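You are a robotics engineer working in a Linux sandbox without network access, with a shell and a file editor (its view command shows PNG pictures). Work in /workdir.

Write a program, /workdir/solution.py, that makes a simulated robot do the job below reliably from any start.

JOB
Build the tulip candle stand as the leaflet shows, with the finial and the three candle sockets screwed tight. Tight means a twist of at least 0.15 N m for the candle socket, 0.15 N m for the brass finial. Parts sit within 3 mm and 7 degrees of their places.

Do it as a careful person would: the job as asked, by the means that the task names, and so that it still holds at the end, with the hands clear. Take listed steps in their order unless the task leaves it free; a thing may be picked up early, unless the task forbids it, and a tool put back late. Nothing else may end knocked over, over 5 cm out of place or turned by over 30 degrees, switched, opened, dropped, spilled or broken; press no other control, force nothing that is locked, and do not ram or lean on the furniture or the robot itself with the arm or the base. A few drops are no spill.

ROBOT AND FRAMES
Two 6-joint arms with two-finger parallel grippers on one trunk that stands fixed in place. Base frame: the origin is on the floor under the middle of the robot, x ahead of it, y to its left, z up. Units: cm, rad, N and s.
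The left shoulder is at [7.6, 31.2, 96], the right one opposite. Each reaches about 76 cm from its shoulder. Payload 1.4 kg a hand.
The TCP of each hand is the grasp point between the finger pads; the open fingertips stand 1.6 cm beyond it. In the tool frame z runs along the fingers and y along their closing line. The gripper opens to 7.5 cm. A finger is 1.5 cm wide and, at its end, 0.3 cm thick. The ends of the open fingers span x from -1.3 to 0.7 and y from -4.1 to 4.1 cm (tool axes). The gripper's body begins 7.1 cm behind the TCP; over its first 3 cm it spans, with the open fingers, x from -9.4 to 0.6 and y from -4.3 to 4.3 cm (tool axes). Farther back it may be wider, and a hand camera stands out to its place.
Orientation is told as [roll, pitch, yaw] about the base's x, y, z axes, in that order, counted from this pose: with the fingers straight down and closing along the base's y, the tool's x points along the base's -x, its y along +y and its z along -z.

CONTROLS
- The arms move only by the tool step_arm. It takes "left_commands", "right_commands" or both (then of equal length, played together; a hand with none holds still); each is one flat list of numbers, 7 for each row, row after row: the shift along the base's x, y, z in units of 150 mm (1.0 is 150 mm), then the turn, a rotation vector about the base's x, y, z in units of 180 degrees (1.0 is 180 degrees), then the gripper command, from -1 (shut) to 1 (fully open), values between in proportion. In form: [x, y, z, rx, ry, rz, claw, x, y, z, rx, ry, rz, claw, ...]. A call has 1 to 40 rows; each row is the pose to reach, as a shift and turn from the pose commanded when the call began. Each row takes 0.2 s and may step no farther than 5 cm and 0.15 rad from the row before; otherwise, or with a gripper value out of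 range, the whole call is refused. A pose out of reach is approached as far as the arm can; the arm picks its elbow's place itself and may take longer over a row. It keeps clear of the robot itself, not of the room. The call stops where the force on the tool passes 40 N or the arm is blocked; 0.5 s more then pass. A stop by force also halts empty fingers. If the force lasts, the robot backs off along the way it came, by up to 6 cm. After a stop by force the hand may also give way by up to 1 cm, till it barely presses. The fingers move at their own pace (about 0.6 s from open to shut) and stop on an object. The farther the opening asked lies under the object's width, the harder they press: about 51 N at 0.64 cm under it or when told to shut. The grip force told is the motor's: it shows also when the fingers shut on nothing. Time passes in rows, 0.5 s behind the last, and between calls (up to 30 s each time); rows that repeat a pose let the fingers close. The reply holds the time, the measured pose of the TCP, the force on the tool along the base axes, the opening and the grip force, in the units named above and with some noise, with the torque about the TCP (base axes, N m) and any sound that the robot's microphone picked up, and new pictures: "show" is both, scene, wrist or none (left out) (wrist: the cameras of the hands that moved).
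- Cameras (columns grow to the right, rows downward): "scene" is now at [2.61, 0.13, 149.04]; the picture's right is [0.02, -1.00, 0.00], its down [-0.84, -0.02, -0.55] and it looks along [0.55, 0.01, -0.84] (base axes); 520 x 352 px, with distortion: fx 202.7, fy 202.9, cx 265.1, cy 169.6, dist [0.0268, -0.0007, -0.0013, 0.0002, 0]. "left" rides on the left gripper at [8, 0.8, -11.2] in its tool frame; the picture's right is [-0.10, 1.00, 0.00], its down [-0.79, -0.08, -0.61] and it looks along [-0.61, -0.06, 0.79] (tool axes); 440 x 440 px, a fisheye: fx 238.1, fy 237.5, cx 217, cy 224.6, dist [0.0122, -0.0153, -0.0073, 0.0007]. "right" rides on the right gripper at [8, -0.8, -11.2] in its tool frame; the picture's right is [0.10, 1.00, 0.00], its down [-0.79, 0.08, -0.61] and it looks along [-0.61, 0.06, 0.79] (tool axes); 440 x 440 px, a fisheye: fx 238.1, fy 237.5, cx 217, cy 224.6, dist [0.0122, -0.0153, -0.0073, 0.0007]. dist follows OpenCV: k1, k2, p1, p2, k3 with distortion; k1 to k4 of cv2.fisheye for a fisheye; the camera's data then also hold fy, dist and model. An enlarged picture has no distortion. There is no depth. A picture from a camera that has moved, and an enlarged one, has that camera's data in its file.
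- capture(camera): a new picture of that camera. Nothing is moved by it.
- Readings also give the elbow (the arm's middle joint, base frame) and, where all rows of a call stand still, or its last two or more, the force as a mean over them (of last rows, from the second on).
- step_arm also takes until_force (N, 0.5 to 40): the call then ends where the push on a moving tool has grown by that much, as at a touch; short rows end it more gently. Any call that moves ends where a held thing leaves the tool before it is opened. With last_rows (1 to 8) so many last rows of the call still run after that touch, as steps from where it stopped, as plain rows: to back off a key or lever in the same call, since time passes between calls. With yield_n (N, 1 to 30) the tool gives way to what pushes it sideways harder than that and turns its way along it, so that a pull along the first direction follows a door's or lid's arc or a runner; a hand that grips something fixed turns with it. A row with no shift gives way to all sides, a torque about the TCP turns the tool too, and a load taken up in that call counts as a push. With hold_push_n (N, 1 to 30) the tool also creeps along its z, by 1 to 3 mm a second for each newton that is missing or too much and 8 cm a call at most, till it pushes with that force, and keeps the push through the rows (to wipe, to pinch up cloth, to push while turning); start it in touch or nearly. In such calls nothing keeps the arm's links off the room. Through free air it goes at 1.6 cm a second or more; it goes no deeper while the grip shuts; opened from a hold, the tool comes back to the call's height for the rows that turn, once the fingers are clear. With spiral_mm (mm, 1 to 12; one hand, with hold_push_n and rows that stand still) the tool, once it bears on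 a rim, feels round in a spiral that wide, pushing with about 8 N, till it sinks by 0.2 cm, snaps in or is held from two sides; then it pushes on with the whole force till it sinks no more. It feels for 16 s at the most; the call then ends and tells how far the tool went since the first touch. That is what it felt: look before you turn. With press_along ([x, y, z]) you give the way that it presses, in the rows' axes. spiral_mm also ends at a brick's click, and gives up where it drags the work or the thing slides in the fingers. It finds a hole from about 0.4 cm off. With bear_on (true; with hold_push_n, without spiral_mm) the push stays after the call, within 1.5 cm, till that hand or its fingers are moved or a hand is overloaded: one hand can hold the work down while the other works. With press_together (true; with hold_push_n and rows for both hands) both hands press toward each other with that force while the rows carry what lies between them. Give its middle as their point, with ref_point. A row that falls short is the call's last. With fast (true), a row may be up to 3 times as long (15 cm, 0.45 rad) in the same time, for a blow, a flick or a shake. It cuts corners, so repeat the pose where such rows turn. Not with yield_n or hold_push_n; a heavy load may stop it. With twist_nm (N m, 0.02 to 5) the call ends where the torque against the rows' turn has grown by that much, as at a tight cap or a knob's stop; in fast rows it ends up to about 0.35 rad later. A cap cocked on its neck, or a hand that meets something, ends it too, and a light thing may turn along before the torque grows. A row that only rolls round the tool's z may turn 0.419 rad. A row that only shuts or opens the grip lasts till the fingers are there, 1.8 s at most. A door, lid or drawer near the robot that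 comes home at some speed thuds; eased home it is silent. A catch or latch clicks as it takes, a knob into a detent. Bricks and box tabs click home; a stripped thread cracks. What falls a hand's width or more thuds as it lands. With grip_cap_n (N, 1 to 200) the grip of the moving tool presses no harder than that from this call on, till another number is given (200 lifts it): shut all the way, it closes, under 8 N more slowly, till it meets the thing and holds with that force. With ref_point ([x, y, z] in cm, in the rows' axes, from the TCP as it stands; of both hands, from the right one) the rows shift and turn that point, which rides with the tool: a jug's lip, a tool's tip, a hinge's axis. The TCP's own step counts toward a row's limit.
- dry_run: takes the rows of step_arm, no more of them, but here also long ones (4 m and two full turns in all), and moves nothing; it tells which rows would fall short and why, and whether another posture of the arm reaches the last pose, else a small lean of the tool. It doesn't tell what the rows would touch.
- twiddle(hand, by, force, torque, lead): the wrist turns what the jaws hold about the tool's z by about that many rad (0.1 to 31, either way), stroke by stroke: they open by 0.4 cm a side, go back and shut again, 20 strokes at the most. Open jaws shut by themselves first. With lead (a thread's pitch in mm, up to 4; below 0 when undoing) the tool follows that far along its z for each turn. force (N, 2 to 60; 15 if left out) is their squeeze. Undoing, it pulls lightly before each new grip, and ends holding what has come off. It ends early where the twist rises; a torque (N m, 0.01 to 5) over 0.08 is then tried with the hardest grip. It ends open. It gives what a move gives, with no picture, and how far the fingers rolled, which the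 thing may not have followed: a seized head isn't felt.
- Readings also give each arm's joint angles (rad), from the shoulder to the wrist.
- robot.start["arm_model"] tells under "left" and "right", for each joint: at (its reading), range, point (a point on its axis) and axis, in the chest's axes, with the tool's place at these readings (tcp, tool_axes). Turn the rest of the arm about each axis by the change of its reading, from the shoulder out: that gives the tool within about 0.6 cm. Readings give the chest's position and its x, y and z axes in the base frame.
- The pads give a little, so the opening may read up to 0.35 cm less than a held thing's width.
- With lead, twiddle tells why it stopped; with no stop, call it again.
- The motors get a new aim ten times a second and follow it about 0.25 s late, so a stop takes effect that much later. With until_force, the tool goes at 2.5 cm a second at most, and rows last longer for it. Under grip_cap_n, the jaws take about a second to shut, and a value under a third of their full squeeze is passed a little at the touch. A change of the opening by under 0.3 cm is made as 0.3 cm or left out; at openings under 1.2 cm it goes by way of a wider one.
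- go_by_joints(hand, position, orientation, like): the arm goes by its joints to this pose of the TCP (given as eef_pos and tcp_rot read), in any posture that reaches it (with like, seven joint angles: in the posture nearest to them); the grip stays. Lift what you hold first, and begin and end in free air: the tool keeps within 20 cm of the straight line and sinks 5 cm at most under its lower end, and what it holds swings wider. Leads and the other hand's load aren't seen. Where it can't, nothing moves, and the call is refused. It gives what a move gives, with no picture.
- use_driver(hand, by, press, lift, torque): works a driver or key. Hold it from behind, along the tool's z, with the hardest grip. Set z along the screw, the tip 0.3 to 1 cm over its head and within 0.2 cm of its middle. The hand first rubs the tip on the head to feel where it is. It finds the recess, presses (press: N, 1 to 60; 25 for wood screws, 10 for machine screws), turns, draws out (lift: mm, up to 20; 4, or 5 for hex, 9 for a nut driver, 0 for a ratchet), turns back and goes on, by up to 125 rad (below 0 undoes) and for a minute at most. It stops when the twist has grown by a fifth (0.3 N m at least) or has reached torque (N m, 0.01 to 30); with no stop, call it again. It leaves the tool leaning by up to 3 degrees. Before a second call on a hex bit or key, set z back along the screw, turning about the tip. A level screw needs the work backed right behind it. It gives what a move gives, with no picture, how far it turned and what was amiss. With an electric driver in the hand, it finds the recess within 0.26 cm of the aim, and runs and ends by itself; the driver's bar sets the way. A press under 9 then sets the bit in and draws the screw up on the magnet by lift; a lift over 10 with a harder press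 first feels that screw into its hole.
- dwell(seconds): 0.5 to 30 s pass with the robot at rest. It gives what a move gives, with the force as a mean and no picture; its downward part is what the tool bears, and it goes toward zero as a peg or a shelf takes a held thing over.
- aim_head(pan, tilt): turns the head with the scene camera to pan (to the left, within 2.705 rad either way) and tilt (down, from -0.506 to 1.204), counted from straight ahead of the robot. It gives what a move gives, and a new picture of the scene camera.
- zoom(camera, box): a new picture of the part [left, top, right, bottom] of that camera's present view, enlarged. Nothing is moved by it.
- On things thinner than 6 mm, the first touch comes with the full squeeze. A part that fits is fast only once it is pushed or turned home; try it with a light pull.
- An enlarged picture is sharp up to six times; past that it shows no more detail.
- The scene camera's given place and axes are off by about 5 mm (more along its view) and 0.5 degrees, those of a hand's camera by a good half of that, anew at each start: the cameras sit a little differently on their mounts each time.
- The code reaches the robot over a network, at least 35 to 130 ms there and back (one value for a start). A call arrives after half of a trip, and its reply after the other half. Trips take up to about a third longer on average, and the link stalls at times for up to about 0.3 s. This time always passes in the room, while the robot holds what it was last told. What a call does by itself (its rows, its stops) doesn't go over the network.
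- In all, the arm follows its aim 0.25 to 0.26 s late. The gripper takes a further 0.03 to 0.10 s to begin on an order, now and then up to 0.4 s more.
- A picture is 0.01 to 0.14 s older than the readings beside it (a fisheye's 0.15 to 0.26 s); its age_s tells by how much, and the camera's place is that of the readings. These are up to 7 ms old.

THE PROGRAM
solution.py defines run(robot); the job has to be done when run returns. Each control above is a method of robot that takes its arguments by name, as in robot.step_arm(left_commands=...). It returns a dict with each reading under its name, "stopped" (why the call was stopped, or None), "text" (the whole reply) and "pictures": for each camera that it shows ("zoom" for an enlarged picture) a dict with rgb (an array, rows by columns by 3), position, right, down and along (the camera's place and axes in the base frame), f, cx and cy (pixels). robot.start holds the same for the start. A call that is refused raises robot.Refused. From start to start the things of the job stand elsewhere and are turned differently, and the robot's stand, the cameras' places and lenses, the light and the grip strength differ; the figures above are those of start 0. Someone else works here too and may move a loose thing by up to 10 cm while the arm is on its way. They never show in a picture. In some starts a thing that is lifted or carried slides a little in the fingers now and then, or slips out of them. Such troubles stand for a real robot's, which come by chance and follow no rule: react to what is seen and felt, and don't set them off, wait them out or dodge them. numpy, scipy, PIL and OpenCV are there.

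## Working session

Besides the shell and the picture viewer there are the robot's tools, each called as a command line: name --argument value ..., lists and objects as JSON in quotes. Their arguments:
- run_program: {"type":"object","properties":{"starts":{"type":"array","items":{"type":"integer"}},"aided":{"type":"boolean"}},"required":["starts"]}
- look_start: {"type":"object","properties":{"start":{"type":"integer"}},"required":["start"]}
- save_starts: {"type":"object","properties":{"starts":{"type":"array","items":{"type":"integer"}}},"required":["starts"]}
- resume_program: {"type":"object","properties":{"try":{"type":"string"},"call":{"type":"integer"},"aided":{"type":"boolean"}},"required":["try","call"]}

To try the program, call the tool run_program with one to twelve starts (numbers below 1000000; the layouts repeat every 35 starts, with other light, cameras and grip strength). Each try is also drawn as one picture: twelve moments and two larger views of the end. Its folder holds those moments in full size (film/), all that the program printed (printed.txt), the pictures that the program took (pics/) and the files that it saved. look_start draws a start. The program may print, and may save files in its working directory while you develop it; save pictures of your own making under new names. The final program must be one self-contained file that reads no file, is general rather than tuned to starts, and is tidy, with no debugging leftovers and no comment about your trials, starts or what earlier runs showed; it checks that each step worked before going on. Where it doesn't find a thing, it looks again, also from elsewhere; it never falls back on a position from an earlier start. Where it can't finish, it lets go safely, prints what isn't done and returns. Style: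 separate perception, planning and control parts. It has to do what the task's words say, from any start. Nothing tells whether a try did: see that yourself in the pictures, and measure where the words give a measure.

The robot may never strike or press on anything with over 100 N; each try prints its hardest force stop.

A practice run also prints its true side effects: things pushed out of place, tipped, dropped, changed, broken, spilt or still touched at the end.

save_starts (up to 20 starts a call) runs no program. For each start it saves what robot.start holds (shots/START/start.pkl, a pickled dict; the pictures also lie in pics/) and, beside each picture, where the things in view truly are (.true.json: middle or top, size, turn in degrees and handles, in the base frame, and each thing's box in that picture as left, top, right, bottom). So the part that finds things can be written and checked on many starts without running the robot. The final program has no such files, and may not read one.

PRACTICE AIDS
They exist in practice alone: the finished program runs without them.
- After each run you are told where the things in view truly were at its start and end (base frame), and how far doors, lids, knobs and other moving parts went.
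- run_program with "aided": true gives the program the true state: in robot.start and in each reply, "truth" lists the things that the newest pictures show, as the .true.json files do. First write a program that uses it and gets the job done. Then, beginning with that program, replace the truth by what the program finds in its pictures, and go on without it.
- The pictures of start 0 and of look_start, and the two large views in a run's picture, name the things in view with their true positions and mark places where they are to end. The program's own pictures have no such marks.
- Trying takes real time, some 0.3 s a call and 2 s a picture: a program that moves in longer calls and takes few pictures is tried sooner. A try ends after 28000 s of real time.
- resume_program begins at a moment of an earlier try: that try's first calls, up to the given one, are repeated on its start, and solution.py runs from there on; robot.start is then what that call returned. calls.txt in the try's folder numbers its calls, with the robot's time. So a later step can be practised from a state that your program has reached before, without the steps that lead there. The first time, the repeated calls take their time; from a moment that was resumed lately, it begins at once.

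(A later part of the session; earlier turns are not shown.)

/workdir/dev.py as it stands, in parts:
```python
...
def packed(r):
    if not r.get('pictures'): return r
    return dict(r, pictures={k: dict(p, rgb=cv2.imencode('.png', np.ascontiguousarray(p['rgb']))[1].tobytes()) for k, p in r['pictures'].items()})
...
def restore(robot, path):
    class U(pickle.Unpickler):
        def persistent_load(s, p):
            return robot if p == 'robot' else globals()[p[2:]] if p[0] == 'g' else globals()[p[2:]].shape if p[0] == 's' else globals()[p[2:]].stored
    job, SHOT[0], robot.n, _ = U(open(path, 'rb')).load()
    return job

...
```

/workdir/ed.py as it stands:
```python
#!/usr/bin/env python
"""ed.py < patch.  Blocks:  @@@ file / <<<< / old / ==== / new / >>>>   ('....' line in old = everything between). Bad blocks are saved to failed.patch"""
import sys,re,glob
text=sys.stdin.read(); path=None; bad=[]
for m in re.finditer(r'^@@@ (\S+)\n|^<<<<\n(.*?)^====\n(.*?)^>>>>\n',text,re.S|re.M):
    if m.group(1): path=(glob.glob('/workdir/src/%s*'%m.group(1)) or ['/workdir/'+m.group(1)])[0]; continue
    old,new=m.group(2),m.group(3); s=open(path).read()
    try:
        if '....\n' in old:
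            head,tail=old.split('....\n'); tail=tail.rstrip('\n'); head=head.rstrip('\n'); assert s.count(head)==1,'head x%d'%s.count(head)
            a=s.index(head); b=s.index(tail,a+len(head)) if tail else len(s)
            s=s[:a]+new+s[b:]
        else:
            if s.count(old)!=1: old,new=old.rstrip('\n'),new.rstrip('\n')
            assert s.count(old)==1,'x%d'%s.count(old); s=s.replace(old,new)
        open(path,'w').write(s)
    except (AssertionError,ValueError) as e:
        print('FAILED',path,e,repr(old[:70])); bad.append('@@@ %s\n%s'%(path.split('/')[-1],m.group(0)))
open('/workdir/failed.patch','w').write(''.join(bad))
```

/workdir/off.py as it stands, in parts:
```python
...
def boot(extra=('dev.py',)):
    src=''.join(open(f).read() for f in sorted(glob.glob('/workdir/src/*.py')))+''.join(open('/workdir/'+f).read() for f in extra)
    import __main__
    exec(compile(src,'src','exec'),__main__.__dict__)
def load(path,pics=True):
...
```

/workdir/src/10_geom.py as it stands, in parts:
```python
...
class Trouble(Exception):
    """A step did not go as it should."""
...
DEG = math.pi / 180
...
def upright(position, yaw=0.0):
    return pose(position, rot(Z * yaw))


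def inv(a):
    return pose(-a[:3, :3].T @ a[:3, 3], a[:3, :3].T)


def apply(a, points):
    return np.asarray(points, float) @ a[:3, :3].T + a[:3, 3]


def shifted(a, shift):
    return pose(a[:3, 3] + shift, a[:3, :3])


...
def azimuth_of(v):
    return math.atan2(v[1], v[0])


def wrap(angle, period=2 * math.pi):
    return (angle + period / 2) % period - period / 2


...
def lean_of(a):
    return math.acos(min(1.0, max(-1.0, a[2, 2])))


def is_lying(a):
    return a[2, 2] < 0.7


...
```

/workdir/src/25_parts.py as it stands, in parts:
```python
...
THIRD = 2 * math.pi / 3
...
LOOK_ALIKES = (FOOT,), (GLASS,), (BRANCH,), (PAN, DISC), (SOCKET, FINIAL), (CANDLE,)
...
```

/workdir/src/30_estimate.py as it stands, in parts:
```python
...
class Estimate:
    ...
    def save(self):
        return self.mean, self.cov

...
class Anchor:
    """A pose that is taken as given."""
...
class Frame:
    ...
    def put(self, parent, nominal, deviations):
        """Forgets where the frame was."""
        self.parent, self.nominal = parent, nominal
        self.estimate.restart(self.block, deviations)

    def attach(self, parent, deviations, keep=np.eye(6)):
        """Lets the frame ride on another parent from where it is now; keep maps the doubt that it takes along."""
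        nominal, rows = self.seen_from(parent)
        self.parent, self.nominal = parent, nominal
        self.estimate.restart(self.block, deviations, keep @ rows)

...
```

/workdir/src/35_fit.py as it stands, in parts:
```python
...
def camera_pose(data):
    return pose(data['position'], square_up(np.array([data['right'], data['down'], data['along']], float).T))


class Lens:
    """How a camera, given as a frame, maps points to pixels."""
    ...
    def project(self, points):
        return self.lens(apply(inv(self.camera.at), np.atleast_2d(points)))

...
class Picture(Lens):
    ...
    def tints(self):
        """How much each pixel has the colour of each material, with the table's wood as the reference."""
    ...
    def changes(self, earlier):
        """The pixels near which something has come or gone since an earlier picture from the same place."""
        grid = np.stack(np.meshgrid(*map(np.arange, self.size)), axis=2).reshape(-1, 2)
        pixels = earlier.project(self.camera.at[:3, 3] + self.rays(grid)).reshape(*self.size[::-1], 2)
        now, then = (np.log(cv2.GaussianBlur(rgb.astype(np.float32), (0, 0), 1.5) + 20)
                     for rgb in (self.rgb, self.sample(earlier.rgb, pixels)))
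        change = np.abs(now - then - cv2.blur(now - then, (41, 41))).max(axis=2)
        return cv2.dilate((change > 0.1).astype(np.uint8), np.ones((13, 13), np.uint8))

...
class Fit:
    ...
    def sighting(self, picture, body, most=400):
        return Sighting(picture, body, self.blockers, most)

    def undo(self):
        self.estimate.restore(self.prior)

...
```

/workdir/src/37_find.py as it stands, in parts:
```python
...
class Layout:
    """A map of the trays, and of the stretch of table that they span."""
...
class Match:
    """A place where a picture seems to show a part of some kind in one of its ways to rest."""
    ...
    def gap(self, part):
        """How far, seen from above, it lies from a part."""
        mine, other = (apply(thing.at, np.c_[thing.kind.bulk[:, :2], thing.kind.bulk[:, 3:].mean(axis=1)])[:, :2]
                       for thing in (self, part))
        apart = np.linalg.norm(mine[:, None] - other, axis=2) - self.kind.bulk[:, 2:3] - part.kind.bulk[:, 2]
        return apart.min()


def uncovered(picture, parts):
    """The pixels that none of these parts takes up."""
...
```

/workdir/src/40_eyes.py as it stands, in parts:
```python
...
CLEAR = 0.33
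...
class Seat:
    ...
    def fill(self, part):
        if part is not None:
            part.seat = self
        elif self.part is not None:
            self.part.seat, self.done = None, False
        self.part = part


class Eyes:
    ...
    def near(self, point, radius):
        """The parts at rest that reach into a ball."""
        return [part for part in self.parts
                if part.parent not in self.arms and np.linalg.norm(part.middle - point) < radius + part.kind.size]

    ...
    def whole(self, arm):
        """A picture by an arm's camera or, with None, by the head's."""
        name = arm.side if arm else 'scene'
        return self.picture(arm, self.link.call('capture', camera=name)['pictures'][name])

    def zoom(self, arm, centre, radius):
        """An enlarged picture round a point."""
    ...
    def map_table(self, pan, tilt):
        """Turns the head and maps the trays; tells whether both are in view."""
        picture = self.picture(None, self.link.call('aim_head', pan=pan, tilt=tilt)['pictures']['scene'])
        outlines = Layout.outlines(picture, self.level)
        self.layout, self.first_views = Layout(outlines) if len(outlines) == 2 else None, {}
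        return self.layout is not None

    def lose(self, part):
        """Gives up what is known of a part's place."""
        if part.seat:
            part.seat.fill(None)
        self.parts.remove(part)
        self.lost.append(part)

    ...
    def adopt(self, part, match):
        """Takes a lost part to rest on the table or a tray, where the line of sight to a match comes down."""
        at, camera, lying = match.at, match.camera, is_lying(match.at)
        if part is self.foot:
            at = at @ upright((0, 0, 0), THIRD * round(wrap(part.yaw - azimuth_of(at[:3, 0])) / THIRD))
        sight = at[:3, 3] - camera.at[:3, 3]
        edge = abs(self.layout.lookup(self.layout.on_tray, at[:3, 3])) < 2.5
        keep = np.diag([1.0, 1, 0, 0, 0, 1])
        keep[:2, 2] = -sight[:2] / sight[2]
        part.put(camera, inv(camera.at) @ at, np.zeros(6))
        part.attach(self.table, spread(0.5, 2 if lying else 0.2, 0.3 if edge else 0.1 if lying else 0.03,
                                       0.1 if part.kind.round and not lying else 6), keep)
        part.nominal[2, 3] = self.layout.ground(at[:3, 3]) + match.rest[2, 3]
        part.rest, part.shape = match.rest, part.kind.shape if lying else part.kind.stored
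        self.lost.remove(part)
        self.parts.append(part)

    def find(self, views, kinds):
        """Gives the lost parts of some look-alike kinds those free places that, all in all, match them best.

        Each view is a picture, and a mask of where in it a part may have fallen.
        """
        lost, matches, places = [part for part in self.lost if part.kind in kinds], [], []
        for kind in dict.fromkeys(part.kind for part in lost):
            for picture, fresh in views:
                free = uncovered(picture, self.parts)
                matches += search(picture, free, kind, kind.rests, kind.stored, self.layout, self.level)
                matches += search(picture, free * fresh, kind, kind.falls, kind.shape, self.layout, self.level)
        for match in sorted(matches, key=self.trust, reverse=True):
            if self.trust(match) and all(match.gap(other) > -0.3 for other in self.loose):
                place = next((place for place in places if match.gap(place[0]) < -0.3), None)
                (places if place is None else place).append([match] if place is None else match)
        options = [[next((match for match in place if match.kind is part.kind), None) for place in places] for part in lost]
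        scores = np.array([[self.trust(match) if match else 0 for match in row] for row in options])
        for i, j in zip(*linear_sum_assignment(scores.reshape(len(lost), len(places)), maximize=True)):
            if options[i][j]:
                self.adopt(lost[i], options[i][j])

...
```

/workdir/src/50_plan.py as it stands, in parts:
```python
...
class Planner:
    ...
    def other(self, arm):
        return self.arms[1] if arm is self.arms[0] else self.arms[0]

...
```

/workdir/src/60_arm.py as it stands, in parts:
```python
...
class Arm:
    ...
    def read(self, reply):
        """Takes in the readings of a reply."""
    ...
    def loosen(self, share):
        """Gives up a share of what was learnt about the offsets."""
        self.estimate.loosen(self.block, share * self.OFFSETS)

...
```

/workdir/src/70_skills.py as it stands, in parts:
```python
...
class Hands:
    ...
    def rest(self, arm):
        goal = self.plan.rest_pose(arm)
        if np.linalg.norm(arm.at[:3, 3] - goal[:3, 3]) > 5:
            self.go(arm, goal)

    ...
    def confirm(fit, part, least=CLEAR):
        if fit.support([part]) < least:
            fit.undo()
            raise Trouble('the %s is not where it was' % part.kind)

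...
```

```bash
cd /workdir; for s in 43 52 54; do echo == $s; grep "^DROP\|^Trouble\|adopt\|survey lost\|REPICK\|^slot" runs/021_start$s/log.txt | cut -c1-130 | head -70; done; ls runs/021_start52/ck*
```

```text
== 43
slot 0 /workdir/runs/021_start43
    survey lost [] foot [51.8 -0.  73.9]
DROP candle [44.3 13.5 81.3] call 45
    adopt candle [44.  12.9 74.4] yaw -90 score 0.89
    adopt candle [44.1  7.5 74.4] yaw 89 score 0.70
    survey lost [] foot [43.3 -2.5 73.7]
Trouble: the fingers met something on their way to the candle
    adopt candle [44.1  7.1 74.4] yaw 89 score 0.78
    survey lost [] foot [43.3 -2.5 73.7]
DROP branch [44.8 36.6 77.9] call 78
    adopt candle [44.2  7.  74.4] yaw 89 score 0.78
    survey lost [] foot [43.4 -2.5 73.7]
DROP candle socket [ 42.6 -10.7  87.1] call 98
    adopt candle [44.2  7.  74.4] yaw 89 score 0.80
    survey lost [] foot [43.3 -2.5 73.7]
DROP glass [ 42.2 -23.2  84.8] call 118
    adopt glass [ 41.3 -22.3  76.1] yaw 99 score 0.62
    adopt candle [44.2  7.1 74.4] yaw 89 score 0.79
    survey lost [] foot [43.4 -2.5 73.7]
REPICKED
    adopt glass [ 44.  -22.8  76.2] yaw -9 score 0.69
    adopt candle socket [ 49.4 -18.9  75.8] yaw -40 score 0.64
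    adopt candle [44.2  8.2 74.4] yaw 89 score 0.57
    adopt candle [44.1  7.  74.4] yaw 89 score 0.76
    survey lost [wax pan] foot [43.4 -2.4 73.7]
DROP candle [50.2 15.  86.5] call 165
    adopt glass [ 44.  -22.8  76.2] yaw -9 score 0.69
    adopt candle [44.1  7.  74.4] yaw 89 score 0.78
    adopt candle [44.1  8.2 74.4] yaw 89 score 0.59
    survey lost [wax pan] foot [43.4 -2.4 73.7]
Trouble: the branch is not where it was
    adopt glass [ 44.  -22.8  76.2] yaw -9 score 0.70
    adopt branch [43.9 36.7 74.8] yaw 0 score 0.36
    adopt candle socket [ 49.3 -19.1  75.8] yaw -30 score 0.67
    adopt candle [44.1  7.  74.4] yaw 89 score 0.78
    adopt candle [44.3  8.2 74.4] yaw 89 score 0.55
    survey lost [wax pan, branch] foot [43.4 -2.4 73.7]
DROP finial [45.3  7.1 78.7] call 201
    adopt glass [ 44.  -22.8  76.2] yaw -9 score 0.69
    adopt branch [60.3 13.9 74.2] yaw -169 score 0.37
    adopt finial [46.5 12.5 75.1] yaw -19 score 0.65
    adopt candle [53.5 16.1 75. ] yaw -160 score 0.47
    adopt candle [48.4 14.2 74.4] yaw 20 score 0.45
    survey lost [wax pan, locking disc, branch] foot [43.4 -2.4 73.7]
Trouble: the fingers missed the finial
    adopt glass [ 44.  -22.8  76.2] yaw -9 score 0.69
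    adopt finial [ 48.2 -29.   75.6] yaw 29 score 0.47
    adopt candle [50.7 15.4 74.9] yaw 59 score 0.59
    adopt candle [53.1 19.9 75. ] yaw -120 score 0.47
    survey lost [wax pan, branch, finial] foot [43.4 -2.4 73.7]
DROP candle socket [ 50.6 -10.4  78.7] call 252
    adopt glass [ 43.9 -22.7  76.2] yaw -9 score 0.71
    adopt candle [50.7 15.4 74.9] yaw 59 score 0.61
    adopt candle [52.9 19.4 75. ] yaw -120 score 0.50
    survey lost [wax pan, candle socket, branch] foot [43.3 -2.5 73.7]
DROP wax pan [ 51.9 -16.1  79.6] call 273
    adopt glass [ 43.9 -22.7  76.2] yaw -9 score 0.71
    adopt branch [ 37.7 -31.4  74.6] yaw 99 score 0.33
    adopt finial [ 80.  -13.1  75.1] yaw 29 score 0.51
    adopt candle [50.7 15.4 74.9] yaw 59 score 0.62
    adopt candle [52.9 19.6 75. ] yaw -120 score 0.52
    survey lost [wax pan, wax pan, candle socket, branch, finial] foot [43.3 -2.5 73.7]
DROP candle [52.2  9.1 83.9] call 300
    adopt glass [ 43.9 -22.7  76.2] yaw -9 score 0.71
    adopt finial [46.5 12.5 75.1] yaw -19 score 0.55
    adopt candle [50.6 15.4 74.9] yaw 59 score 0.61
    adopt candle [52.8 19.4 75. ] yaw -120 score 0.48
    adopt candle [37.  29.5 74.4] yaw -90 score 0.45
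    survey lost [wax pan, candle socket, candle] foot [43.3 -2.5 73.7]
DROP glass [ 48.8 -30.4  81. ] call 323
== 52
slot 2 /workdir/runs/021_start52
    survey lost [candle] foot [42.8 -2.  74.2]
DROP candle [39.4 21.2 80.6] call 49
    adopt candle [42.3 22.9 75.1] yaw -149 score 0.47
    adopt candle [63.2 14.6 74.5] yaw -90 score 0.42
    survey lost [candle, candle] foot [35.4 -2.9 73.8]
DROP branch [37.7 20.  80. ] call 69
    adopt candle [37.3 20.1 75.2] yaw 30 score 0.41
    adopt candle [62.8  6.7 74.6] yaw 89 score 0.41
    survey lost [] foot [35.3 -2.9 73.9]
DROP candle socket [ 34.3 -14.8  85.2] call 89
    adopt candle socket [ 27.4 -15.7  75.3] yaw -30 score 0.78
    adopt candle [ 66.6 -19.6  74.6] yaw 99 score 0.45
    adopt candle [ 66.3 -17.2  74.6] yaw 99 score 0.48
    survey lost [candle] foot [35.4 -2.9 73.9]
Trouble: the fingers met something on their way to the candle socket
    adopt candle socket [ 29.8 -16.9  75.4] yaw 159 score 0.68
    adopt candle [ 66.3 -17.2  74.6] yaw 99 score 0.46
    adopt candle [ 65.5 -13.   74.6] yaw -80 score 0.43
    survey lost [candle] foot [35.4 -2.9 73.9]
DROP glass [ 33.6 -35.2  78.7] call 125
    adopt candle socket [ 28.3 -17.6  75.5] yaw 70 score 0.63
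    adopt candle [ 66.3 -17.1  74.7] yaw 99 score 0.46
    adopt candle [ 66.1 -21.5  74.7] yaw 90 score 0.42
    survey lost [] foot [35.4 -2.8 74. ]
DROP candle [45.9 21.2 82.5] call 150
    adopt candle socket [ 28.3 -17.6  75.5] yaw 70 score 0.67
    adopt candle [ 66.3 -17.   74.7] yaw 99 score 0.47
    adopt candle [ 67.7 -27.9  74.7] yaw 99 score 0.43
    adopt candle [52.5 22.8 75.3] yaw -169 score 0.52
    survey lost [wax pan, candle] foot [35.4 -2.8 74. ]
DROP branch [37.2 13.9 80.6] call 173
    adopt candle socket [ 28.3 -17.6  75.5] yaw 70 score 0.65
    adopt candle [52.4 22.8 75.4] yaw -169 score 0.53
    adopt candle [ 66.3 -17.   74.8] yaw 99 score 0.46
    adopt candle [37.  20.1 75.4] yaw 30 score 0.45
    survey lost [wax pan, candle] foot [35.4 -2.8 74.1]
DROP finial [35.  13.4 84.4] call 199
    adopt candle socket [ 28.3 -17.6  75.5] yaw 70 score 0.64
    adopt candle [51.8 23.1 75.4] yaw -159 score 0.53
    adopt candle [46.4 21.7 75.4] yaw 10 score 0.53
    adopt candle [ 66.3 -17.   74.8] yaw 99 score 0.47
    survey lost [wax pan, candle] foot [35.4 -2.8 74.1]
DROP candle socket [ 40.1 -17.1  83.3] call 220
    adopt candle socket [ 39.3 -13.2  75.5] yaw -109 score 0.84
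    adopt candle socket [ 28.4 -17.6  75.5] yaw 70 score 0.60
    adopt candle [52.5 22.9 75.4] yaw -169 score 0.54
    adopt candle [ 35.9 -16.5  74.8] yaw 90 score 0.45
    adopt candle [51.4 22.5 75.4] yaw -169 score 0.44
    survey lost [wax pan, candle] foot [35.4 -2.7 74.1]
DROP wax pan [ 41.4 -13.   85.2] call 243
    adopt candle socket [ 29.7 -16.8  75.5] yaw 160 score 0.68
    adopt candle socket [ 39.6 -13.4  75.5] yaw -120 score 0.65
    adopt candle [46.4 21.8 75.4] yaw 10 score 0.55
    adopt candle [51.8 23.1 75.4] yaw -160 score 0.53
    adopt candle [63.3  8.4 74.8] yaw 99 score 0.42
    survey lost [wax pan, wax pan] foot [35.4 -2.7 74.1]
DROP glass [ 34.2 -27.2  80.4] call 266
    adopt candle socket [ 28.5 -12.5  75.4] yaw -20 score 0.88
    adopt candle socket [ 38.5 -15.7  75.4] yaw 70 score 0.61
    adopt candle [52.3 22.8 75.3] yaw -169 score 0.55
    adopt candle [46.9 21.5 75.3] yaw 20 score 0.49
    adopt candle [ 35.9 -10.3  74.7] yaw -90 score 0.46
    survey lost [glass, wax pan, candle] foot [35.5 -2.7 74. ]
Trouble: the branch is not where it was
    adopt branch [35.2 15.3 74.4] yaw 0 score 0.44
    adopt candle socket [ 28.5 -12.5  75.4] yaw -20 score 0.86
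    adopt candle socket [ 38.5 -15.7  75.4] yaw 70 score 0.62
    adopt candle [52.3 22.8 75.3] yaw -169 score 0.54
    adopt candle [46.9 21.5 75.3] yaw 20 score 0.48
== 54
slot 1 /workdir/runs/021_start54
    survey lost [] foot [48.  -5.4 73.8]
DROP candle [38.5 13.  86. ] call 46
    adopt candle [73.1 12.9 74.3] yaw -90 score 0.49
    survey lost [candle] foot [39.2 -3.9 73.6]
DROP branch [36.8 31.3 83.5] call 66
    adopt candle [73.   7.4 74.5] yaw 89 score 0.46
    survey lost [] foot [39.1 -3.8 73.8]
Trouble: stopped in row 6 (right hand): the held thing left the tool; the commanded pose is now the measured one
    adopt candle socket [ 36.9 -22.6  75.8] yaw -100 score 0.74
    adopt candle [30.8 27.1 74.5] yaw -90 score 0.48
    survey lost [] foot [39.1 -3.8 73.8]
DROP glass [ 39.1 -21.5  82.9] call 106
    adopt glass [ 37.6 -16.7  75.7] yaw 39 score 0.72
    adopt candle socket [ 36.9 -22.5  75.9] yaw -100 score 0.74
    adopt candle [30.8 26.9 74.6] yaw -90 score 0.48
    survey lost [] foot [39.2 -3.7 73.9]
REPICKED
    adopt glass [ 49.3 -28.   77.2] yaw -9 score 0.61
    adopt candle socket [ 36.9 -22.6  75.9] yaw -100 score 0.75
    survey lost [wax pan] foot [39.1 -3.8 73.9]
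DROP candle [43.8 12.9 79.1] call 154
    adopt glass [ 49.3 -28.   77.2] yaw -9 score 0.61
    adopt candle socket [ 36.9 -22.6  75.9] yaw -100 score 0.74
    adopt candle [73.3 10.3 74.6] yaw 100 score 0.45
    adopt candle [45.1 -1.2 74.6] yaw 89 score 0.45
    survey lost [wax pan] foot [39.1 -3.8 73.9]
DROP branch [37.8 17.3 83.8] call 176
    adopt glass [ 49.3 -27.9  77.2] yaw -9 score 0.61
    adopt branch [ 34.6 -36.8  74.9] yaw 100 score 0.36
    adopt candle socket [ 36.9 -22.6  75.9] yaw -100 score 0.74
    adopt candle [39.  11.8 75.2] yaw 29 score 0.54
    adopt candle [38.8  5.8 74.6] yaw -30 score 0.52
    adopt candle [42.9  3.4 74.6] yaw 150 score 0.52
    survey lost [wax pan, wax pan, branch] foot [39.1 -3.8 73.9]
DROP finial [40.4 11.3 84. ] call 203
    adopt glass [ 49.3 -27.9  77.2] yaw -9 score 0.61
    adopt finial [40.4  8.6 75.2] yaw -70 score 0.60
    adopt candle socket [ 36.9 -22.6  75.9] yaw -100 score 0.73
    adopt candle [41.7 15.5 75.2] yaw 119 score 0.69
    adopt candle [38.3  4.8 74.6] yaw -19 score 0.61
    adopt candle [38.8 20.3 75.2] yaw -59 score 0.59
    survey lost [wax pan, wax pan, branch] foot [39.1 -3.7 73.9]
REPICKED
    adopt glass [ 49.2 -27.8  77.2] yaw -9 score 0.61
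    adopt branch [47.3 10.9 75. ] yaw 10 score 0.34
    adopt finial [51.7 14.6 75.9] yaw 39 score 0.50
    adopt candle socket [ 36.8 -22.4  76. ] yaw -100 score 0.74
    adopt candle [38.5 20.8 75.2] yaw -59 score 0.65
    adopt candle [43.6  3.1 74.6] yaw 160 score 0.62
    adopt candle [38.5  5.  74.6] yaw -19 score 0.55
    survey lost [wax pan, wax pan, branch, finial] foot [39.  -3.6 73.9]
DROP candle socket [ 45.8 -21.1  81.8] call 260
    adopt glass [ 49.3 -28.6  76.3] yaw 0 score 0.61
    adopt branch [ 34.6 -36.6  74.9] yaw 100 score 0.36
    adopt candle socket [ 36.9 -22.4  75.9] yaw -100 score 0.73
    adopt candle [38.6 20.8 75.2] yaw -59 score 0.65
    adopt candle [42.7  3.5 74.6] yaw 160 score 0.61
    adopt candle [38.   5.2 74.6] yaw -19 score 0.60
    survey lost [wax pan, wax pan, candle socket, branch] foot [39.  -3.6 73.9]
DROP wax pan [ 47.2 -30.3  80.3] call 288
    adopt glass [ 49.7 -27.6  76.3] yaw -9 score 0.64
    adopt finial [ 55.  -24.4  75.8] yaw -19 score 0.50
    adopt candle socket [ 36.9 -22.4  75.9] yaw -100 score 0.74
    adopt candle [43.7  3.1 74.6] yaw 160 score 0.61
    adopt candle [38.6  5.  74.6] yaw -19 score 0.55
    adopt candle [38.6 20.8 75.2] yaw -59 score 0.65
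    survey lost [wax pan, candle socket, wax pan, branch, finial] foot [39.1 -3.6 73.9]
DROP glass [ 46.5 -37.2  80.4] call 312
    adopt glass [ 49.7 -27.6  76.3] yaw -9 score 0.64
runs/021_start52/ck_drop0.pkl
runs/021_start52/ck_drop1.pkl
runs/021_start52/ck_drop10.pkl
runs/021_start52/ck_drop12.pkl
runs/021_start52/ck_drop2.pkl
runs/021_start52/ck_drop3.pkl
runs/021_start52/ck_drop4.pkl
runs/021_start52/ck_drop5.pkl
runs/021_start52/ck_drop6.pkl
runs/021_start52/ck_drop7.pkl
runs/021_start52/ck_drop8.pkl
```

```bash
cd /workdir; cat > a23.py <<'E'
import sys,off,re,numpy as np,cv2
from PIL import Image
off.boot(('dev.py',))
tiles=[]
for s in (43,52,54):
    R=off.load('runs/021_start%d/rec.pkl'%s)
    log=open('runs/021_start%d/log.txt'%s).read()
    drops=re.findall(r'DROP ([a-z ]+) \[(.*?)\] call (\d+)',log)
    zs=[i for i,(n,kw,r) in enumerate(R) if n=='zoom' and kw['camera']=='scene']
    for kind,at,call in drops[:8]:
        at=np.array(at.split(),float); call=int(call)
        i=[k for k in zs if k>call][:3]
        k=i[1] if at[1]>0 else i[2]
        p=R[k][2]['pictures']['zoom']; L=Lens(p,Anchor(None,camera_pose(p)))
        tr=[t for t in R[k][2].get('truth',[]) if kind.split()[-1] in t['name']]
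        t=min(tr,key=lambda t:np.linalg.norm(np.array(t['centre'][:2])-at[:2]),default=None)
        u=L.project(np.r_[at[:2],75])[0].astype(int)
        im=np.pad(p['rgb'],((100,100),(100,100),(0,0)))[u[1]:u[1]+200,u[0]:u[0]+200].copy()
        im=cv2.resize(im,(250,250),interpolation=cv2.INTER_CUBIC)
        cv2.putText(im,'%d %s'%(s,kind),(2,14),0,0.5,(255,0,255),1); tiles.append(im)
        print(s,kind,at,call,t and (t['name'],t['centre'],t.get('tilt'),t.get('yaw')),p['rgb'].shape)
    del R
while len(tiles)%6: tiles.append(tiles[0]*0)
Image.fromarray(np.vstack([np.hstack(tiles[i:i+6]) for i in range(0,len(tiles),6)])).save('v/drops.png')
E
python a23.py
```

```text
43 candle [44.3 13.5 81.3] 45 ('short candle', [43.0, 10.8, 74.7], 90, 0.0) (353, 520, 3)
43 branch [44.8 36.6 77.9] 78 ('brass branch', [43.0, 32.9, 77.2], 23, -90.0) (353, 520, 3)
43 candle socket [ 42.6 -10.7  87.1] 98 ('candle socket', [41.8, -10.0, 75.3], 0, -90.0) (353, 520, 3)
43 glass [ 42.2 -23.2  84.8] 118 ('red tulip glass', [40.2, -16.9, 77.5], 77, -136.0) (353, 520, 3)
43 candle [50.2 15.  86.5] 165 ('short candle', [48.7, 15.9, 77.7], 0, -89.0) (353, 520, 3)
43 finial [45.3  7.1 78.7] 201 None (353, 520, 3)
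43 candle socket [ 50.6 -10.4  78.7] 252 ('candle socket', [50.2, -18.9, 75.9], 0, -90.0) (353, 520, 3)
43 wax pan [ 51.9 -16.1  79.6] 273 ('wax pan', [51.3, -13.4, 75.4], 21, -84.0) (353, 520, 3)
52 candle [39.4 21.2 80.6] 49 ('short candle', [39.4, 21.1, 77.7], 0, -89.0) (353, 520, 3)
52 branch [37.7 20.  80. ] 69 ('brass branch', [37.9, 16.9, 77.3], 5, -91.0) (353, 520, 3)
52 candle socket [ 34.3 -14.8  85.2] 89 ('candle socket', [28.4, -16.3, 75.4], 90, 68.0) (353, 520, 3)
52 glass [ 33.6 -35.2  78.7] 125 ('red tulip glass', [33.2, -35.3, 79.1], 0, -90.0) (353, 520, 3)
52 candle [45.9 21.2 82.5] 150 ('short candle', [49.7, 21.9, 75.3], 90, -76.0) (353, 520, 3)
52 branch [37.2 13.9 80.6] 173 ('brass branch', [36.7, 11.3, 76.6], 19, -77.0) (353, 520, 3)
52 finial [35.  13.4 84.4] 199 None (353, 520, 3)
52 candle socket [ 40.1 -17.1  83.3] 220 ('candle socket', [38.9, -14.6, 75.4], 90, 158.0) (353, 520, 3)
54 candle [38.5 13.  86. ] 46 ('short candle', [37.7, 12.9, 77.7], 0, -87.0) (353, 520, 3)
54 branch [36.8 31.3 83.5] 66 ('brass branch', [36.8, 27.3, 76.8], 4, -87.0) (353, 520, 3)
54 glass [ 39.1 -21.5  82.9] 106 ('red tulip glass', [39.6, -13.9, 76.7], 78, 137.0) (353, 520, 3)
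54 candle [43.8 12.9 79.1] 154 ('short candle', [43.2, 12.5, 77.7], 0, -87.0) (353, 520, 3)
54 branch [37.8 17.3 83.8] 176 ('brass branch', [45.3, 30.7, 77.0], 0, -87.0) (353, 520, 3)
54 finial [40.4 11.3 84. ] 203 None (353, 520, 3)
54 candle socket [ 45.8 -21.1  81.8] 260 ('candle socket', [44.1, -21.3, 76.7], 0, -93.0) (353, 520, 3)
54 wax pan [ 47.2 -30.3  80.3] 288 ('wax pan', [44.9, -30.1, 75.1], 0, -93.0) (353, 520, 3)
```

View /workdir/v/drops.png

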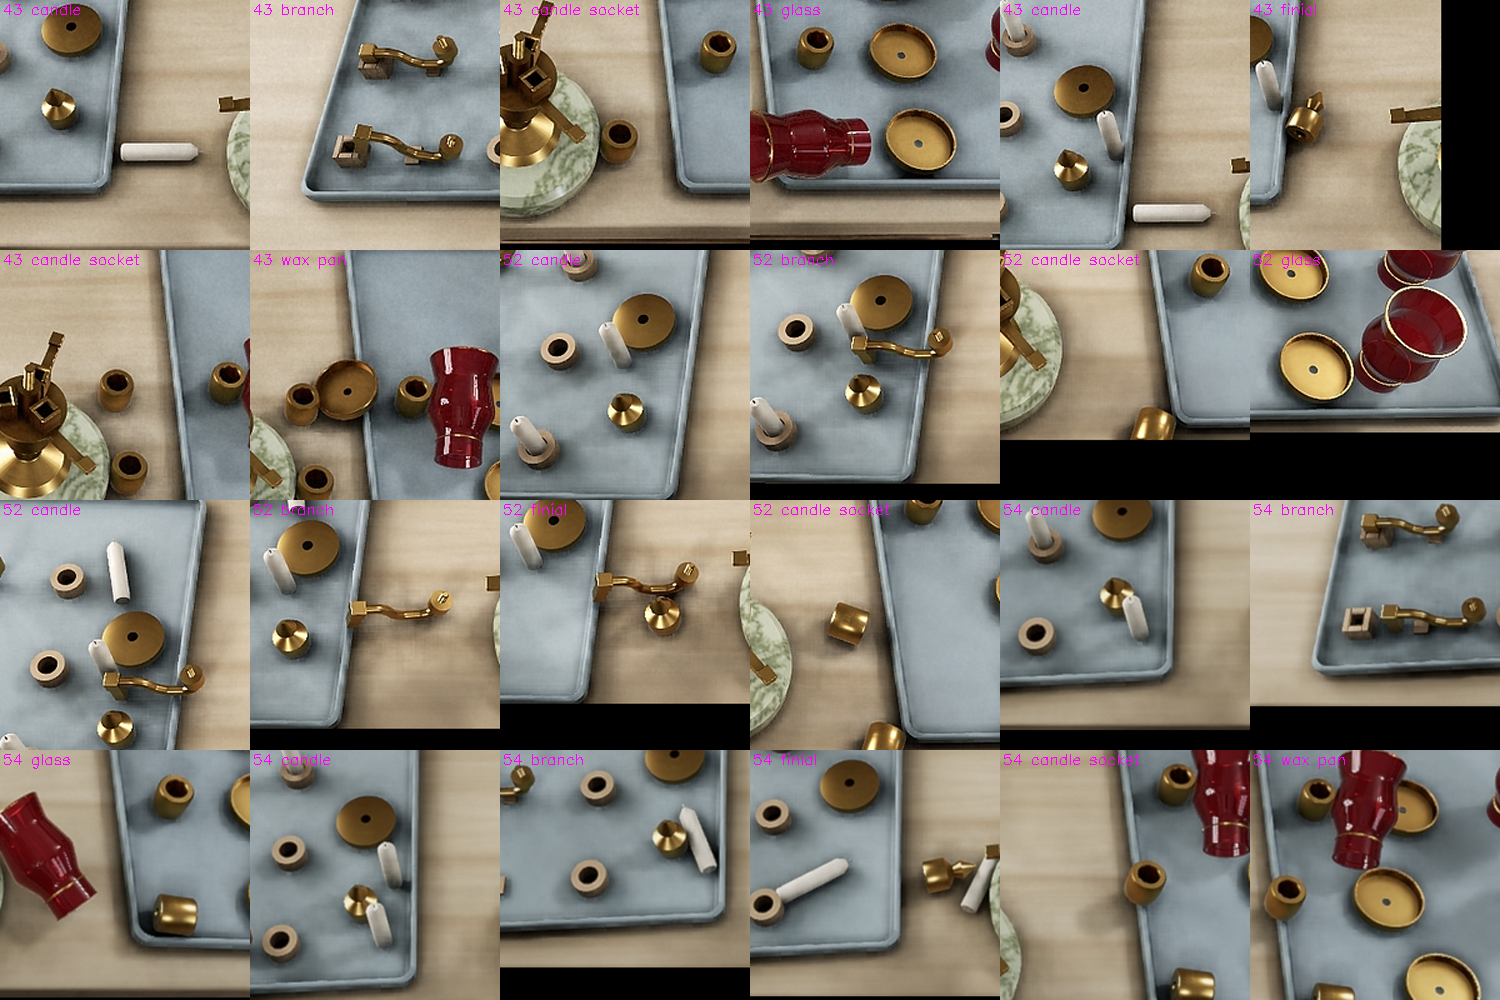

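```bash
cd /workdir; for s in 36 37 40 42 45 46 49 51 53; do awk -v s=$s '/^STEP/{st=$2} /^Trouble|^Giving/{print s, st, substr($0,1,90)}' runs/021_start$s/log.txt | uniq -c | head -9; done; grep -n "STEP\|Trouble" runs/021_start49/log.txt | grep -B1 Trouble | head
```

```text
      3 36 pan1 Trouble: the fingers met something on their way to the wax pan
      6 36 pan3 Trouble: no wax pan is to be seen
      1 36 pan3 Giving up: no attempt worked
      1 37 pan3 Trouble: the wax pan is not where it was
      1 37 candle1 Trouble: the foot is not where it was
      1 37 candle2 Trouble: the fingers met something on their way to the candle
      6 37 candle3 Trouble: no arm can take a candle to its place
      1 37 candle3 Giving up: no attempt worked
      1 40 pan2 Trouble: stopped in row 7 (right hand): the held thing left the tool; the commanded pose i
      1 40 socket3 Trouble: the candle socket is not where it was
      1 40 socket3 Trouble: the fingers met something on their way to the candle socket
      2 42 disc1 Trouble: the right arm has no free way
      3 42 disc1 Trouble: the fingers met something on their way to the locking disc
      1 42 disc1 Trouble: no locking disc is to be seen
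      1 42 disc1 Giving up: no attempt worked
      1 45 place_foot Trouble: stopped in row 19 (right hand): the arm was blocked; the commanded pose is now th
      1 45 branch3 Trouble: the branch does not go into its pocket
      6 45 finial1 Trouble: the finial is not where it was
      1 45 finial1 Giving up: no attempt worked
      1 46 socket3 Trouble: the candle socket is not where it was
      5 46 socket3 Trouble: the left arm has no free way
      1 46 socket3 Giving up: no attempt worked
      4 46 socket3 Trouble: the left arm has no free way
      1 49 pan1 Trouble: stopped in row 10 (right hand): the force on the tool passed its limit at 44 N (t
      1 49 pan1 Trouble: the fingers met something on their way to the wax pan
      1 49 candle3 Trouble: no arm can take a candle to its place
      1 51 pan1 Trouble: stopped in row 1 (right hand): the force on the tool passed its limit at 40 N (th
      1 51 socket3 Trouble: no arm can take a candle socket to its place
      1 51 socket3 Trouble: stopped in row 7 (right hand): the held thing left the tool; the commanded pose i
      6 53 socket3 Trouble: the left arm has no free way
      1 53 socket3 Giving up: no attempt worked
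      4 53 socket3 Trouble: the left arm has no free way
305:STEP pan1 clock 1015 [37.6  5.7 88. ]
311:Trouble: stopped in row 10 (right hand): the force on the tool passed its limit at 44 N (the readings are from after the stop); the commanded pose is now the measured one
321:Trouble: the fingers met something on their way to the wax pan
--
514:STEP candle3 clock 2136 [37.8  5.7 89.6]
521:Trouble: no arm can take a candle to its place
```

```bash
cd /workdir; sed -n 305,326p runs/021_start49/log.txt | cut -c1-260; grep -n "STEP pan3" -A12 runs/021_start37/log.txt | cut -c1-220; ls runs/021_start49 | grep -v "^f[0-9]\|^ck"; tail -12 runs/021_start49/printed.txt | cut -c1-400
```

```text
STEP pan1 clock 1015 [37.6  5.7 88. ]
    choose_fetch right at [ 36.2 -30.3  74.5] tilt 30 az 0
  #123 pick>approach: right 0.62/138 d0.0; glass 0.18/97 d3.9; pan 0.61/363 d3.0; pan 0.46/368 d2.6; socket 0.63/167 d3.1
  #124 pick>approach: right 0.61/134 d0.0; glass 0.15/93 d0.9; pan 0.63/363 d0.7; pan 0.45/367 d0.7; socket 0.62/166 d0.8
  #125 pick>approach: right 0.61/135 d0.0; glass 0.15/93 d0.8; pan 0.64/362 d0.8; pan 0.48/367 d0.7; socket 0.64/166 d0.7
   [call 476 stopped: stopped in row 10 (right hand): the force on the tool passed its limit at 44 N (the readings are from after the stop); the commanded pose is now the measured one]
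Trouble: stopped in row 10 (right hand): the force on the tool passed its limit at 44 N (the readings are from after the stop); the commanded pose is now the measured one
  #126 survey: foot 0.59/380 d1.4; branch 0.54/205 d1.7; branch 0.62/204 d1.5; branch 0.62/188 d1.6; disc 0.69/162 d1.7; finial 0.54/172 d1.7
    adopt candle [ 30.  -40.2  74.6] yaw 90 score 0.53
  #127 survey: glass 0.00/0,0.00/0,0.71/449 d1.9; glass 0.00/0,0.00/0,0.73/445 d0.6; glass 0.00/0,0.00/0,0.69/375 d1.4; pan 0.62/125,0.00/0,0.67/373 d1.5; pan 0.65/207,0.00/0,0.65/371 d2.4; pan 0.33/23,0.00/0,0.65/373 d0.9; socket 0.64/199,0.00/0,0.65/199 d1.0
  #128 survey: candle 0.22/114 d0.6
    survey lost [candle] foot [38.  -2.7 73.9]
    choose_fetch right at [ 36.1 -30.2  74.5] tilt 30 az -59
  #129 pick>approach: right 0.72/160 d0.0; glass 0.70/184 d3.9; pan 0.56/270 d3.5; pan 0.55/366 d3.9; socket 0.72/112 d2.9
  #130 pick>approach: right 0.74/142 d0.0; glass 0.71/126 d0.9; pan 0.56/345 d0.9; pan 0.55/368 d0.8; socket 0.69/131 d0.9
  #131 pick>approach: right 0.76/147 d0.0; glass 0.70/144 d0.3; pan 0.58/338 d0.3; pan 0.56/367 d0.3; socket 0.70/123 d0.3
Trouble: the fingers met something on their way to the wax pan
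  #132 survey: foot 0.58/380 d0.2; branch 0.54/205 d0.1; branch 0.62/203 d0.1; branch 0.64/187 d0.2; disc 0.69/162 d0.1; finial 0.53/172 d0.1
    adopt candle [68.2  3.5 74.5] yaw -90 score 0.49
  #133 survey: glass 0.00/0,0.00/0,0.73/446 d0.7; glass 0.00/0,0.00/0,0.72/449 d2.1; glass 0.00/0,0.00/0,0.69/373 d1.6; pan 0.65/184,0.00/0,0.64/372 d2.2; pan 0.55/111,0.00/0,0.67/373 d1.4; pan 0.00/5,0.00/0,0.66/373 d0.8; socket 0.69/196,0.00/0,0.69/196 d0.4;
  #134 survey: candle 0.39/121 d0.8
    survey lost [candle] foot [37.9 -2.7 73.8]
285:STEP pan3 clock 1082 [36.8 -7.6 88. ]
286-    choose_fetch right at [ 56.3 -26.7  74.5] tilt 30 az 10
287-  #112 pick>approach: right 0.78/145 d0.0; glass 0.77/74 d3.0; pan 0.03/367 d2.6; socket 0.70/165 d2.8
288-Trouble: the wax pan is not where it was
289-  #113 survey: foot 0.52/411 d0.9; branch 0.52/212 d1.2; branch 0.48/94 d1.1; branch 0.49/110 d0.9; pan 0.63/360 d0.5; pan 0.65/362 d1.4; disc 0.68/161 d1.1; finial 0.59/170 d1.2
290-  #114 survey: glass 0.00/0,0.00/0,0.74/447 d1.7; glass 0.00/0,0.00/0,0.70/451 d1.5; glass 0.00/0,0.00/0,0.72/451 d0.6; pan 0.69/230,0.00/0,0.67/372 d1.7; socket 0.71/198,0.00/0,0.69/198 d1.3; socket 0.71/194,0.00/0,
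291-    survey lost [] foot [43.4 -2.5 74. ]
292-    choose_fetch right at [ 47.5 -29.1  74.6] tilt 30 az -59
293-  #115 pick>approach: right 0.78/149 d0.0; glass 0.83/38 d3.0; glass 0.85/133 d2.7; glass 0.82/153 d2.9; pan 0.60/367 d2.5
294-  #116 pick>approach: right 0.66/105 d0.0; glass 0.80/85 d0.5; pan 0.55/362 d0.7
295-    clasp w 5.59 sq 20
296-  #117 pick: right 0.54/86 d0.0; pan 0.51/361 d0.2; glass 0.61/64 d1.4
297-  #118 line_up: right 0.70/129,0.58/80 d0.1; pan 0.51/361,0.67/188 d0.4; foot 0.56/455,0.68/159 d3.7; branch 0.57/185,0.60/219 d3.6; disc 0.47/37,0.24/26 d3.6
calls.txt
film
film.png
log.txt
pics
printed.txt
rec.pkl
solution.py
pan1 Trouble: stopped in row 10 (right hand): the force on the tool passed its limit at 44 N (the reading
pan1 Trouble: the fingers met something on their way to the wax pan
candle3 Trouble: no arm can take a candle to its place
The candle stand is built.
clock 2529.5
```

```bash
cd /workdir; ./ed.py <<'E'
@@@ 35
<<<<
        """The pixels near which something has come or gone since an earlier picture from the same place."""
====
        """The pixels where something has come or gone since an earlier picture from the same place."""
>>>>
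<<<<
        change = np.abs(now - then - cv2.blur(now - then, (41, 41))).max(axis=2)
        return cv2.dilate((change > 0.1).astype(np.uint8), np.ones((13, 13), np.uint8))
====
        return (np.abs(now - then - cv2.blur(now - then, (81, 81))).max(axis=2) > 0.15).astype(np.uint8)
>>>>
@@@ 37
<<<<
    def __init__(self, camera, kind, rest, place, score):
        self.camera, self.kind, self.rest, self.at, self.score = camera, kind, rest, shifted(rest, place), score
====
    def __init__(self, camera, kind, shape, rest, place, score):
        self.camera, self.kind, self.shape, self.score = camera, kind, shape, score
        self.rest, self.at = rest, shifted(rest, place)

    def differs(self, other):
        marks = np.array([(0, 0, 0), (0, 0, self.kind.height), self.kind.grip_point])
        return self.shape is not other.shape or np.abs(apply(self.at, marks) - apply(other.at, marks)).max() > 0.9
>>>>
<<<<
def search(picture, mask, kind, rests, shape, layout, level):
====
def distinct(matches, count):
    """The first few matches that differ from each other."""
    chosen = []
    for match in matches:
        if len(chosen) < count and all(match.differs(other) for other in chosen):
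            chosen.append(match)
    return chosen


def search(picture, mask, kind, rests, shape, layout, level, bonus=0.0):
>>>>
<<<<
            found += [Match(picture.camera, kind, rest, spots[members[i]] - mark, scores[i])
                      for i in np.argsort(-scores)[:12:3] if scores[i] > kind.likeness]
====
            found += [Match(picture.camera, kind, shape, rest, spots[members[i]] - mark, scores[i] + bonus)
                      for i in np.argsort(-scores)[:12:3] if scores[i] > kind.likeness * (1 - 2 * bonus)]
>>>>
@@@ 40
<<<<
        self.kind, self.seat, self.rest = kind, None, np.eye(4)
====
        self.kind, self.seat, self.rest, self.rivals = kind, None, np.eye(4), []
>>>>
<<<<
        self.parts, self.holders, self.doubts, self.first_views = [], [], [], {}
====
        self.parts, self.holders, self.doubts, self.background = [], [], [], []
>>>>
<<<<
        self.foot, self.layout = self.lost[0], None
====
        self.foot, self.overview, self.layout = self.lost[0], None, None
>>>>
<<<<
    def map_table(self, pan, tilt):
....
    def missing(self):
====
    def turn_head(self, pan, tilt):
        self.overview = self.picture(None, self.link.call('aim_head', pan=pan, tilt=tilt)['pictures']['scene'])
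        self.background = []

    def map_trays(self):
        """Maps the trays, and tells whether both are in view."""
        outlines = Layout.outlines(self.overview, self.level)
        if len(outlines) == 2:
            self.layout = Layout(outlines)
        return len(outlines) == 2

    def table_pictures(self):
        """The head's pictures of the middle of the table and of the trays."""
        return [self.zoom(None, np.r_[place, self.level + 3], 20) for place in self.layout.places]

    def remember(self):
        """Notes how the table looks while all is in order, so that a part that falls later shows as a change."""
        if not self.lost and all(lean_of(part.at) < 6 * DEG for part in self.loose):
            self.background = self.table_pictures()

    def lose(self, part):
        """Gives up what is known of a part's place."""
        if part.seat:
            part.seat.fill(None)
        self.parts.remove(part)
        self.lost.append(part)

    def doubt(self, part):
        """Notes that a part was not seen where and as it had seemed to be."""
        self.doubts.append((part.kind, part.at))

    def doubted(self, thing):
        """How often that has happened where a part or a match is."""
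        return sum(kind is thing.kind and is_lying(at) == is_lying(thing.at) and np.linalg.norm((at - thing.at)[:2, 3]) < 1.5
                   for kind, at in self.doubts)

    def trust(self, match):
        return match.score * 0.6 ** self.doubted(match)

    def adopt(self, part, match):
        """Takes a lost part to rest on the table or a tray, where the line of sight to a match comes down."""
        at, camera = match.at, match.camera
        if part is self.foot:
            at = at @ upright((0, 0, 0), THIRD * round(wrap(part.yaw - azimuth_of(at[:3, 0])) / THIRD))
        sight = at[:3, 3] - camera.at[:3, 3]
        keep = np.diag([1.0, 1, 0, 0, 0, 1])
        keep[:2, 2] = -sight[:2] / sight[2]
        part.put(camera, inv(camera.at) @ at, np.zeros(6))
        part.attach(self.table, match.spread(), keep)
        part.nominal[2, 3] = self.layout.ground(at[:3, 3]) + match.rest[2, 3]
        part.rest, part.shape = match.rest, match.shape
        self.lost.remove(part)
        self.parts.append(part)

    def find(self, views, kinds):
        """Gives the lost parts of some look-alike kinds those free places that, all in all, match them best.

        Each view is a picture, and a mask of where in it a part may have fallen.
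        """
        lost, matches, places = [part for part in self.lost if part.kind in kinds], [], []
        for kind, (picture, stirred) in product(dict.fromkeys(part.kind for part in lost), views):
            free, ground = uncovered(picture, self.parts), (self.layout, self.level)
            matches += search(picture, free, kind, kind.rests, kind.stored, *ground)
            matches += search(picture, free * stirred, kind, kind.rests + kind.falls, kind.shape, *ground, 0.15)
        for match in sorted(matches, key=self.trust, reverse=True):
            if all(match.gap(other) > (-0.3 if other.kind in kinds else -1.5) for other in self.loose):
                place = next((place for place in places if match.gap(place[0]) < -0.3), None)
                (places if place is None else place).append([match] if place is None else match)
        options = [[[match for match in place if match.kind is part.kind] for place in places] for part in lost]
        scores = np.array([[self.trust(rivals[0]) if rivals else 0 for rivals in row] for row in options])
        for i, j in zip(*linear_sum_assignment(scores.reshape(len(lost), len(places)), maximize=True)):
            if rivals := options[i][j]:
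                self.adopt(lost[i], rivals[0])
                standing = [match for match in rivals if not is_lying(match.at)]
                lost[i].rivals = distinct(standing[:1] + rivals, 7) if self.background else []

    def search_all(self, views):
        """Searches views by one camera for the lost parts, and keeps those whose edges bear them out."""
        known = list(self.parts)
        for kinds in LOOK_ALIKES:
            self.find(views, kinds)
        found = [part for part in self.parts if part not in known]
        fit = self.fit([picture for picture, _ in views], found)
        for part in found:
            if fit.support([part]) < (0.2 if part.rivals else CLEAR):
                self.doubt(part)
                self.lose(part)

    def search_with(self, arm):
        """Searches all that an arm's camera sees."""
        picture = self.whole(arm)
        tint = sum(picture.tints[name] for name in {part.kind.tint for part in self.lost})
        self.search_all([(picture, cv2.blur(tint, (5, 5)) > cv2.blur(tint, (41, 41)) + 0.15)])

    def examine(self, part, pictures):
        """Settles in which of the ways that it seemed to a part rests, flat or propped up, from close pictures."""
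        before, trials = self.estimate.save(), []
        for match, propped in product(part.rivals, (False, True)):
            self.estimate.restore(before)
            part.put(self.table, inv(self.table.at) @ match.at, match.spread(propped))
            part.shape = match.shape
            support = self.fit(pictures, [part]).support([part])
            trials.append((support - 0.05 * propped, match, part.nominal, self.estimate.save()))
        support, match, part.nominal, state = max(trials, key=lambda trial: trial[0])
        self.estimate.restore(state if support > CLEAR else before)
        part.rest, part.shape, part.rivals = match.rest, match.shape, []
        if support <= CLEAR:
            self.doubt(part)
            self.lose(part)

    def survey(self):
        """Finds the stand and all loose parts with the head's camera.

        A part is kept if it is seen where it was: the more reason there is to think that it has moved, the more clearly.
        """
        pictures = self.table_pictures()
        changes = [picture.changes(earlier) for picture, earlier in zip(pictures, self.background or pictures)]
        if self.foot in self.parts:
            self.foot.loosen(spread(4, 0, 0, 3))
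            fit = self.fit(pictures[:1], self.stand)
            if fit.support(self.stand) < CLEAR:
                fit.undo()
                self.lose(self.foot)
        fit = self.fit(pictures, self.loose)
        for part in self.loose:
            shown = np.array([1 - uncovered(picture, [part]) for picture in pictures])
            reasons = self.doubted(part) + int(np.sum(shown * changes) > 0.2 * np.sum(shown))
            if reasons > 1 or fit.support([part]) < (0.15, 0.45)[reasons]:
                self.lose(part)
        self.search_all([(picture, cv2.dilate(change, np.ones((9, 9), np.uint8))) for picture, change in zip(pictures, changes)])
        self.background = self.background or pictures

    def check_round(self, arm, point):
        """Makes sure, with an arm's camera, that the loose parts round a point are still where they were."""
        picture = self.whole(arm)
        parts = [part for part in self.near(point, 14) if part in self.loose]
        fit = self.fit([picture], [arm, *parts])
        sightings = [fit.sighting(picture, part) for part in parts if not self.doubted(part)]
        gone = [s.body for s in sightings if len(s) > 0.3 * s.wanted and s.support() < 0.24]
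        for part in gone:
            self.doubt(part)
        if gone:
            fit.undo()
            raise Trouble('the %s is not where it was' % gone[0].kind)

>>>>
@@@ 37
<<<<
    def differs(self, other):
====
    def spread(self, propped=False):
        """How far the part may be from there, if it rests flat or else is propped up on something."""
        lying = is_lying(self.at)
        yaw = 0.1 if self.kind.round and not lying else 6
        return spread(0.7, 12, 0.8, 1.5 * yaw) if propped else spread(0.5, 2 if lying else 0.2, 0.1 if lying else 0.03, yaw)

    def differs(self, other):
>>>>
<<<<
        self.on_tray, self.within =
====
        self.places = [np.mean(self.trays, axis=0), *self.trays]
        self.on_tray, self.within =
>>>>
E
grep -n "self.places" src/37*; python - <<'E'
import re,glob
import numpy as np
d={}
for f in glob.glob('/workdir/runs/021_start*/log.txt'):
    for l in open(f):
        if ' calibrate:' in l and ('pan' in l or 'candle' in l or 'branch' in l or 'socket' in l or 'glass' in l):
            for n,s,c in re.findall(r'(\w+) ([0-9.]+)/(\d+) d',l): d.setdefault(n,[]).append((float(s),int(c)))
for n,v in d.items(): print(n,len(v),sorted(v)[:6],np.median([a for a,b in v]))
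E
```

```text
14:        self.places = [np.mean(self.trays, axis=0), *self.trays]
```

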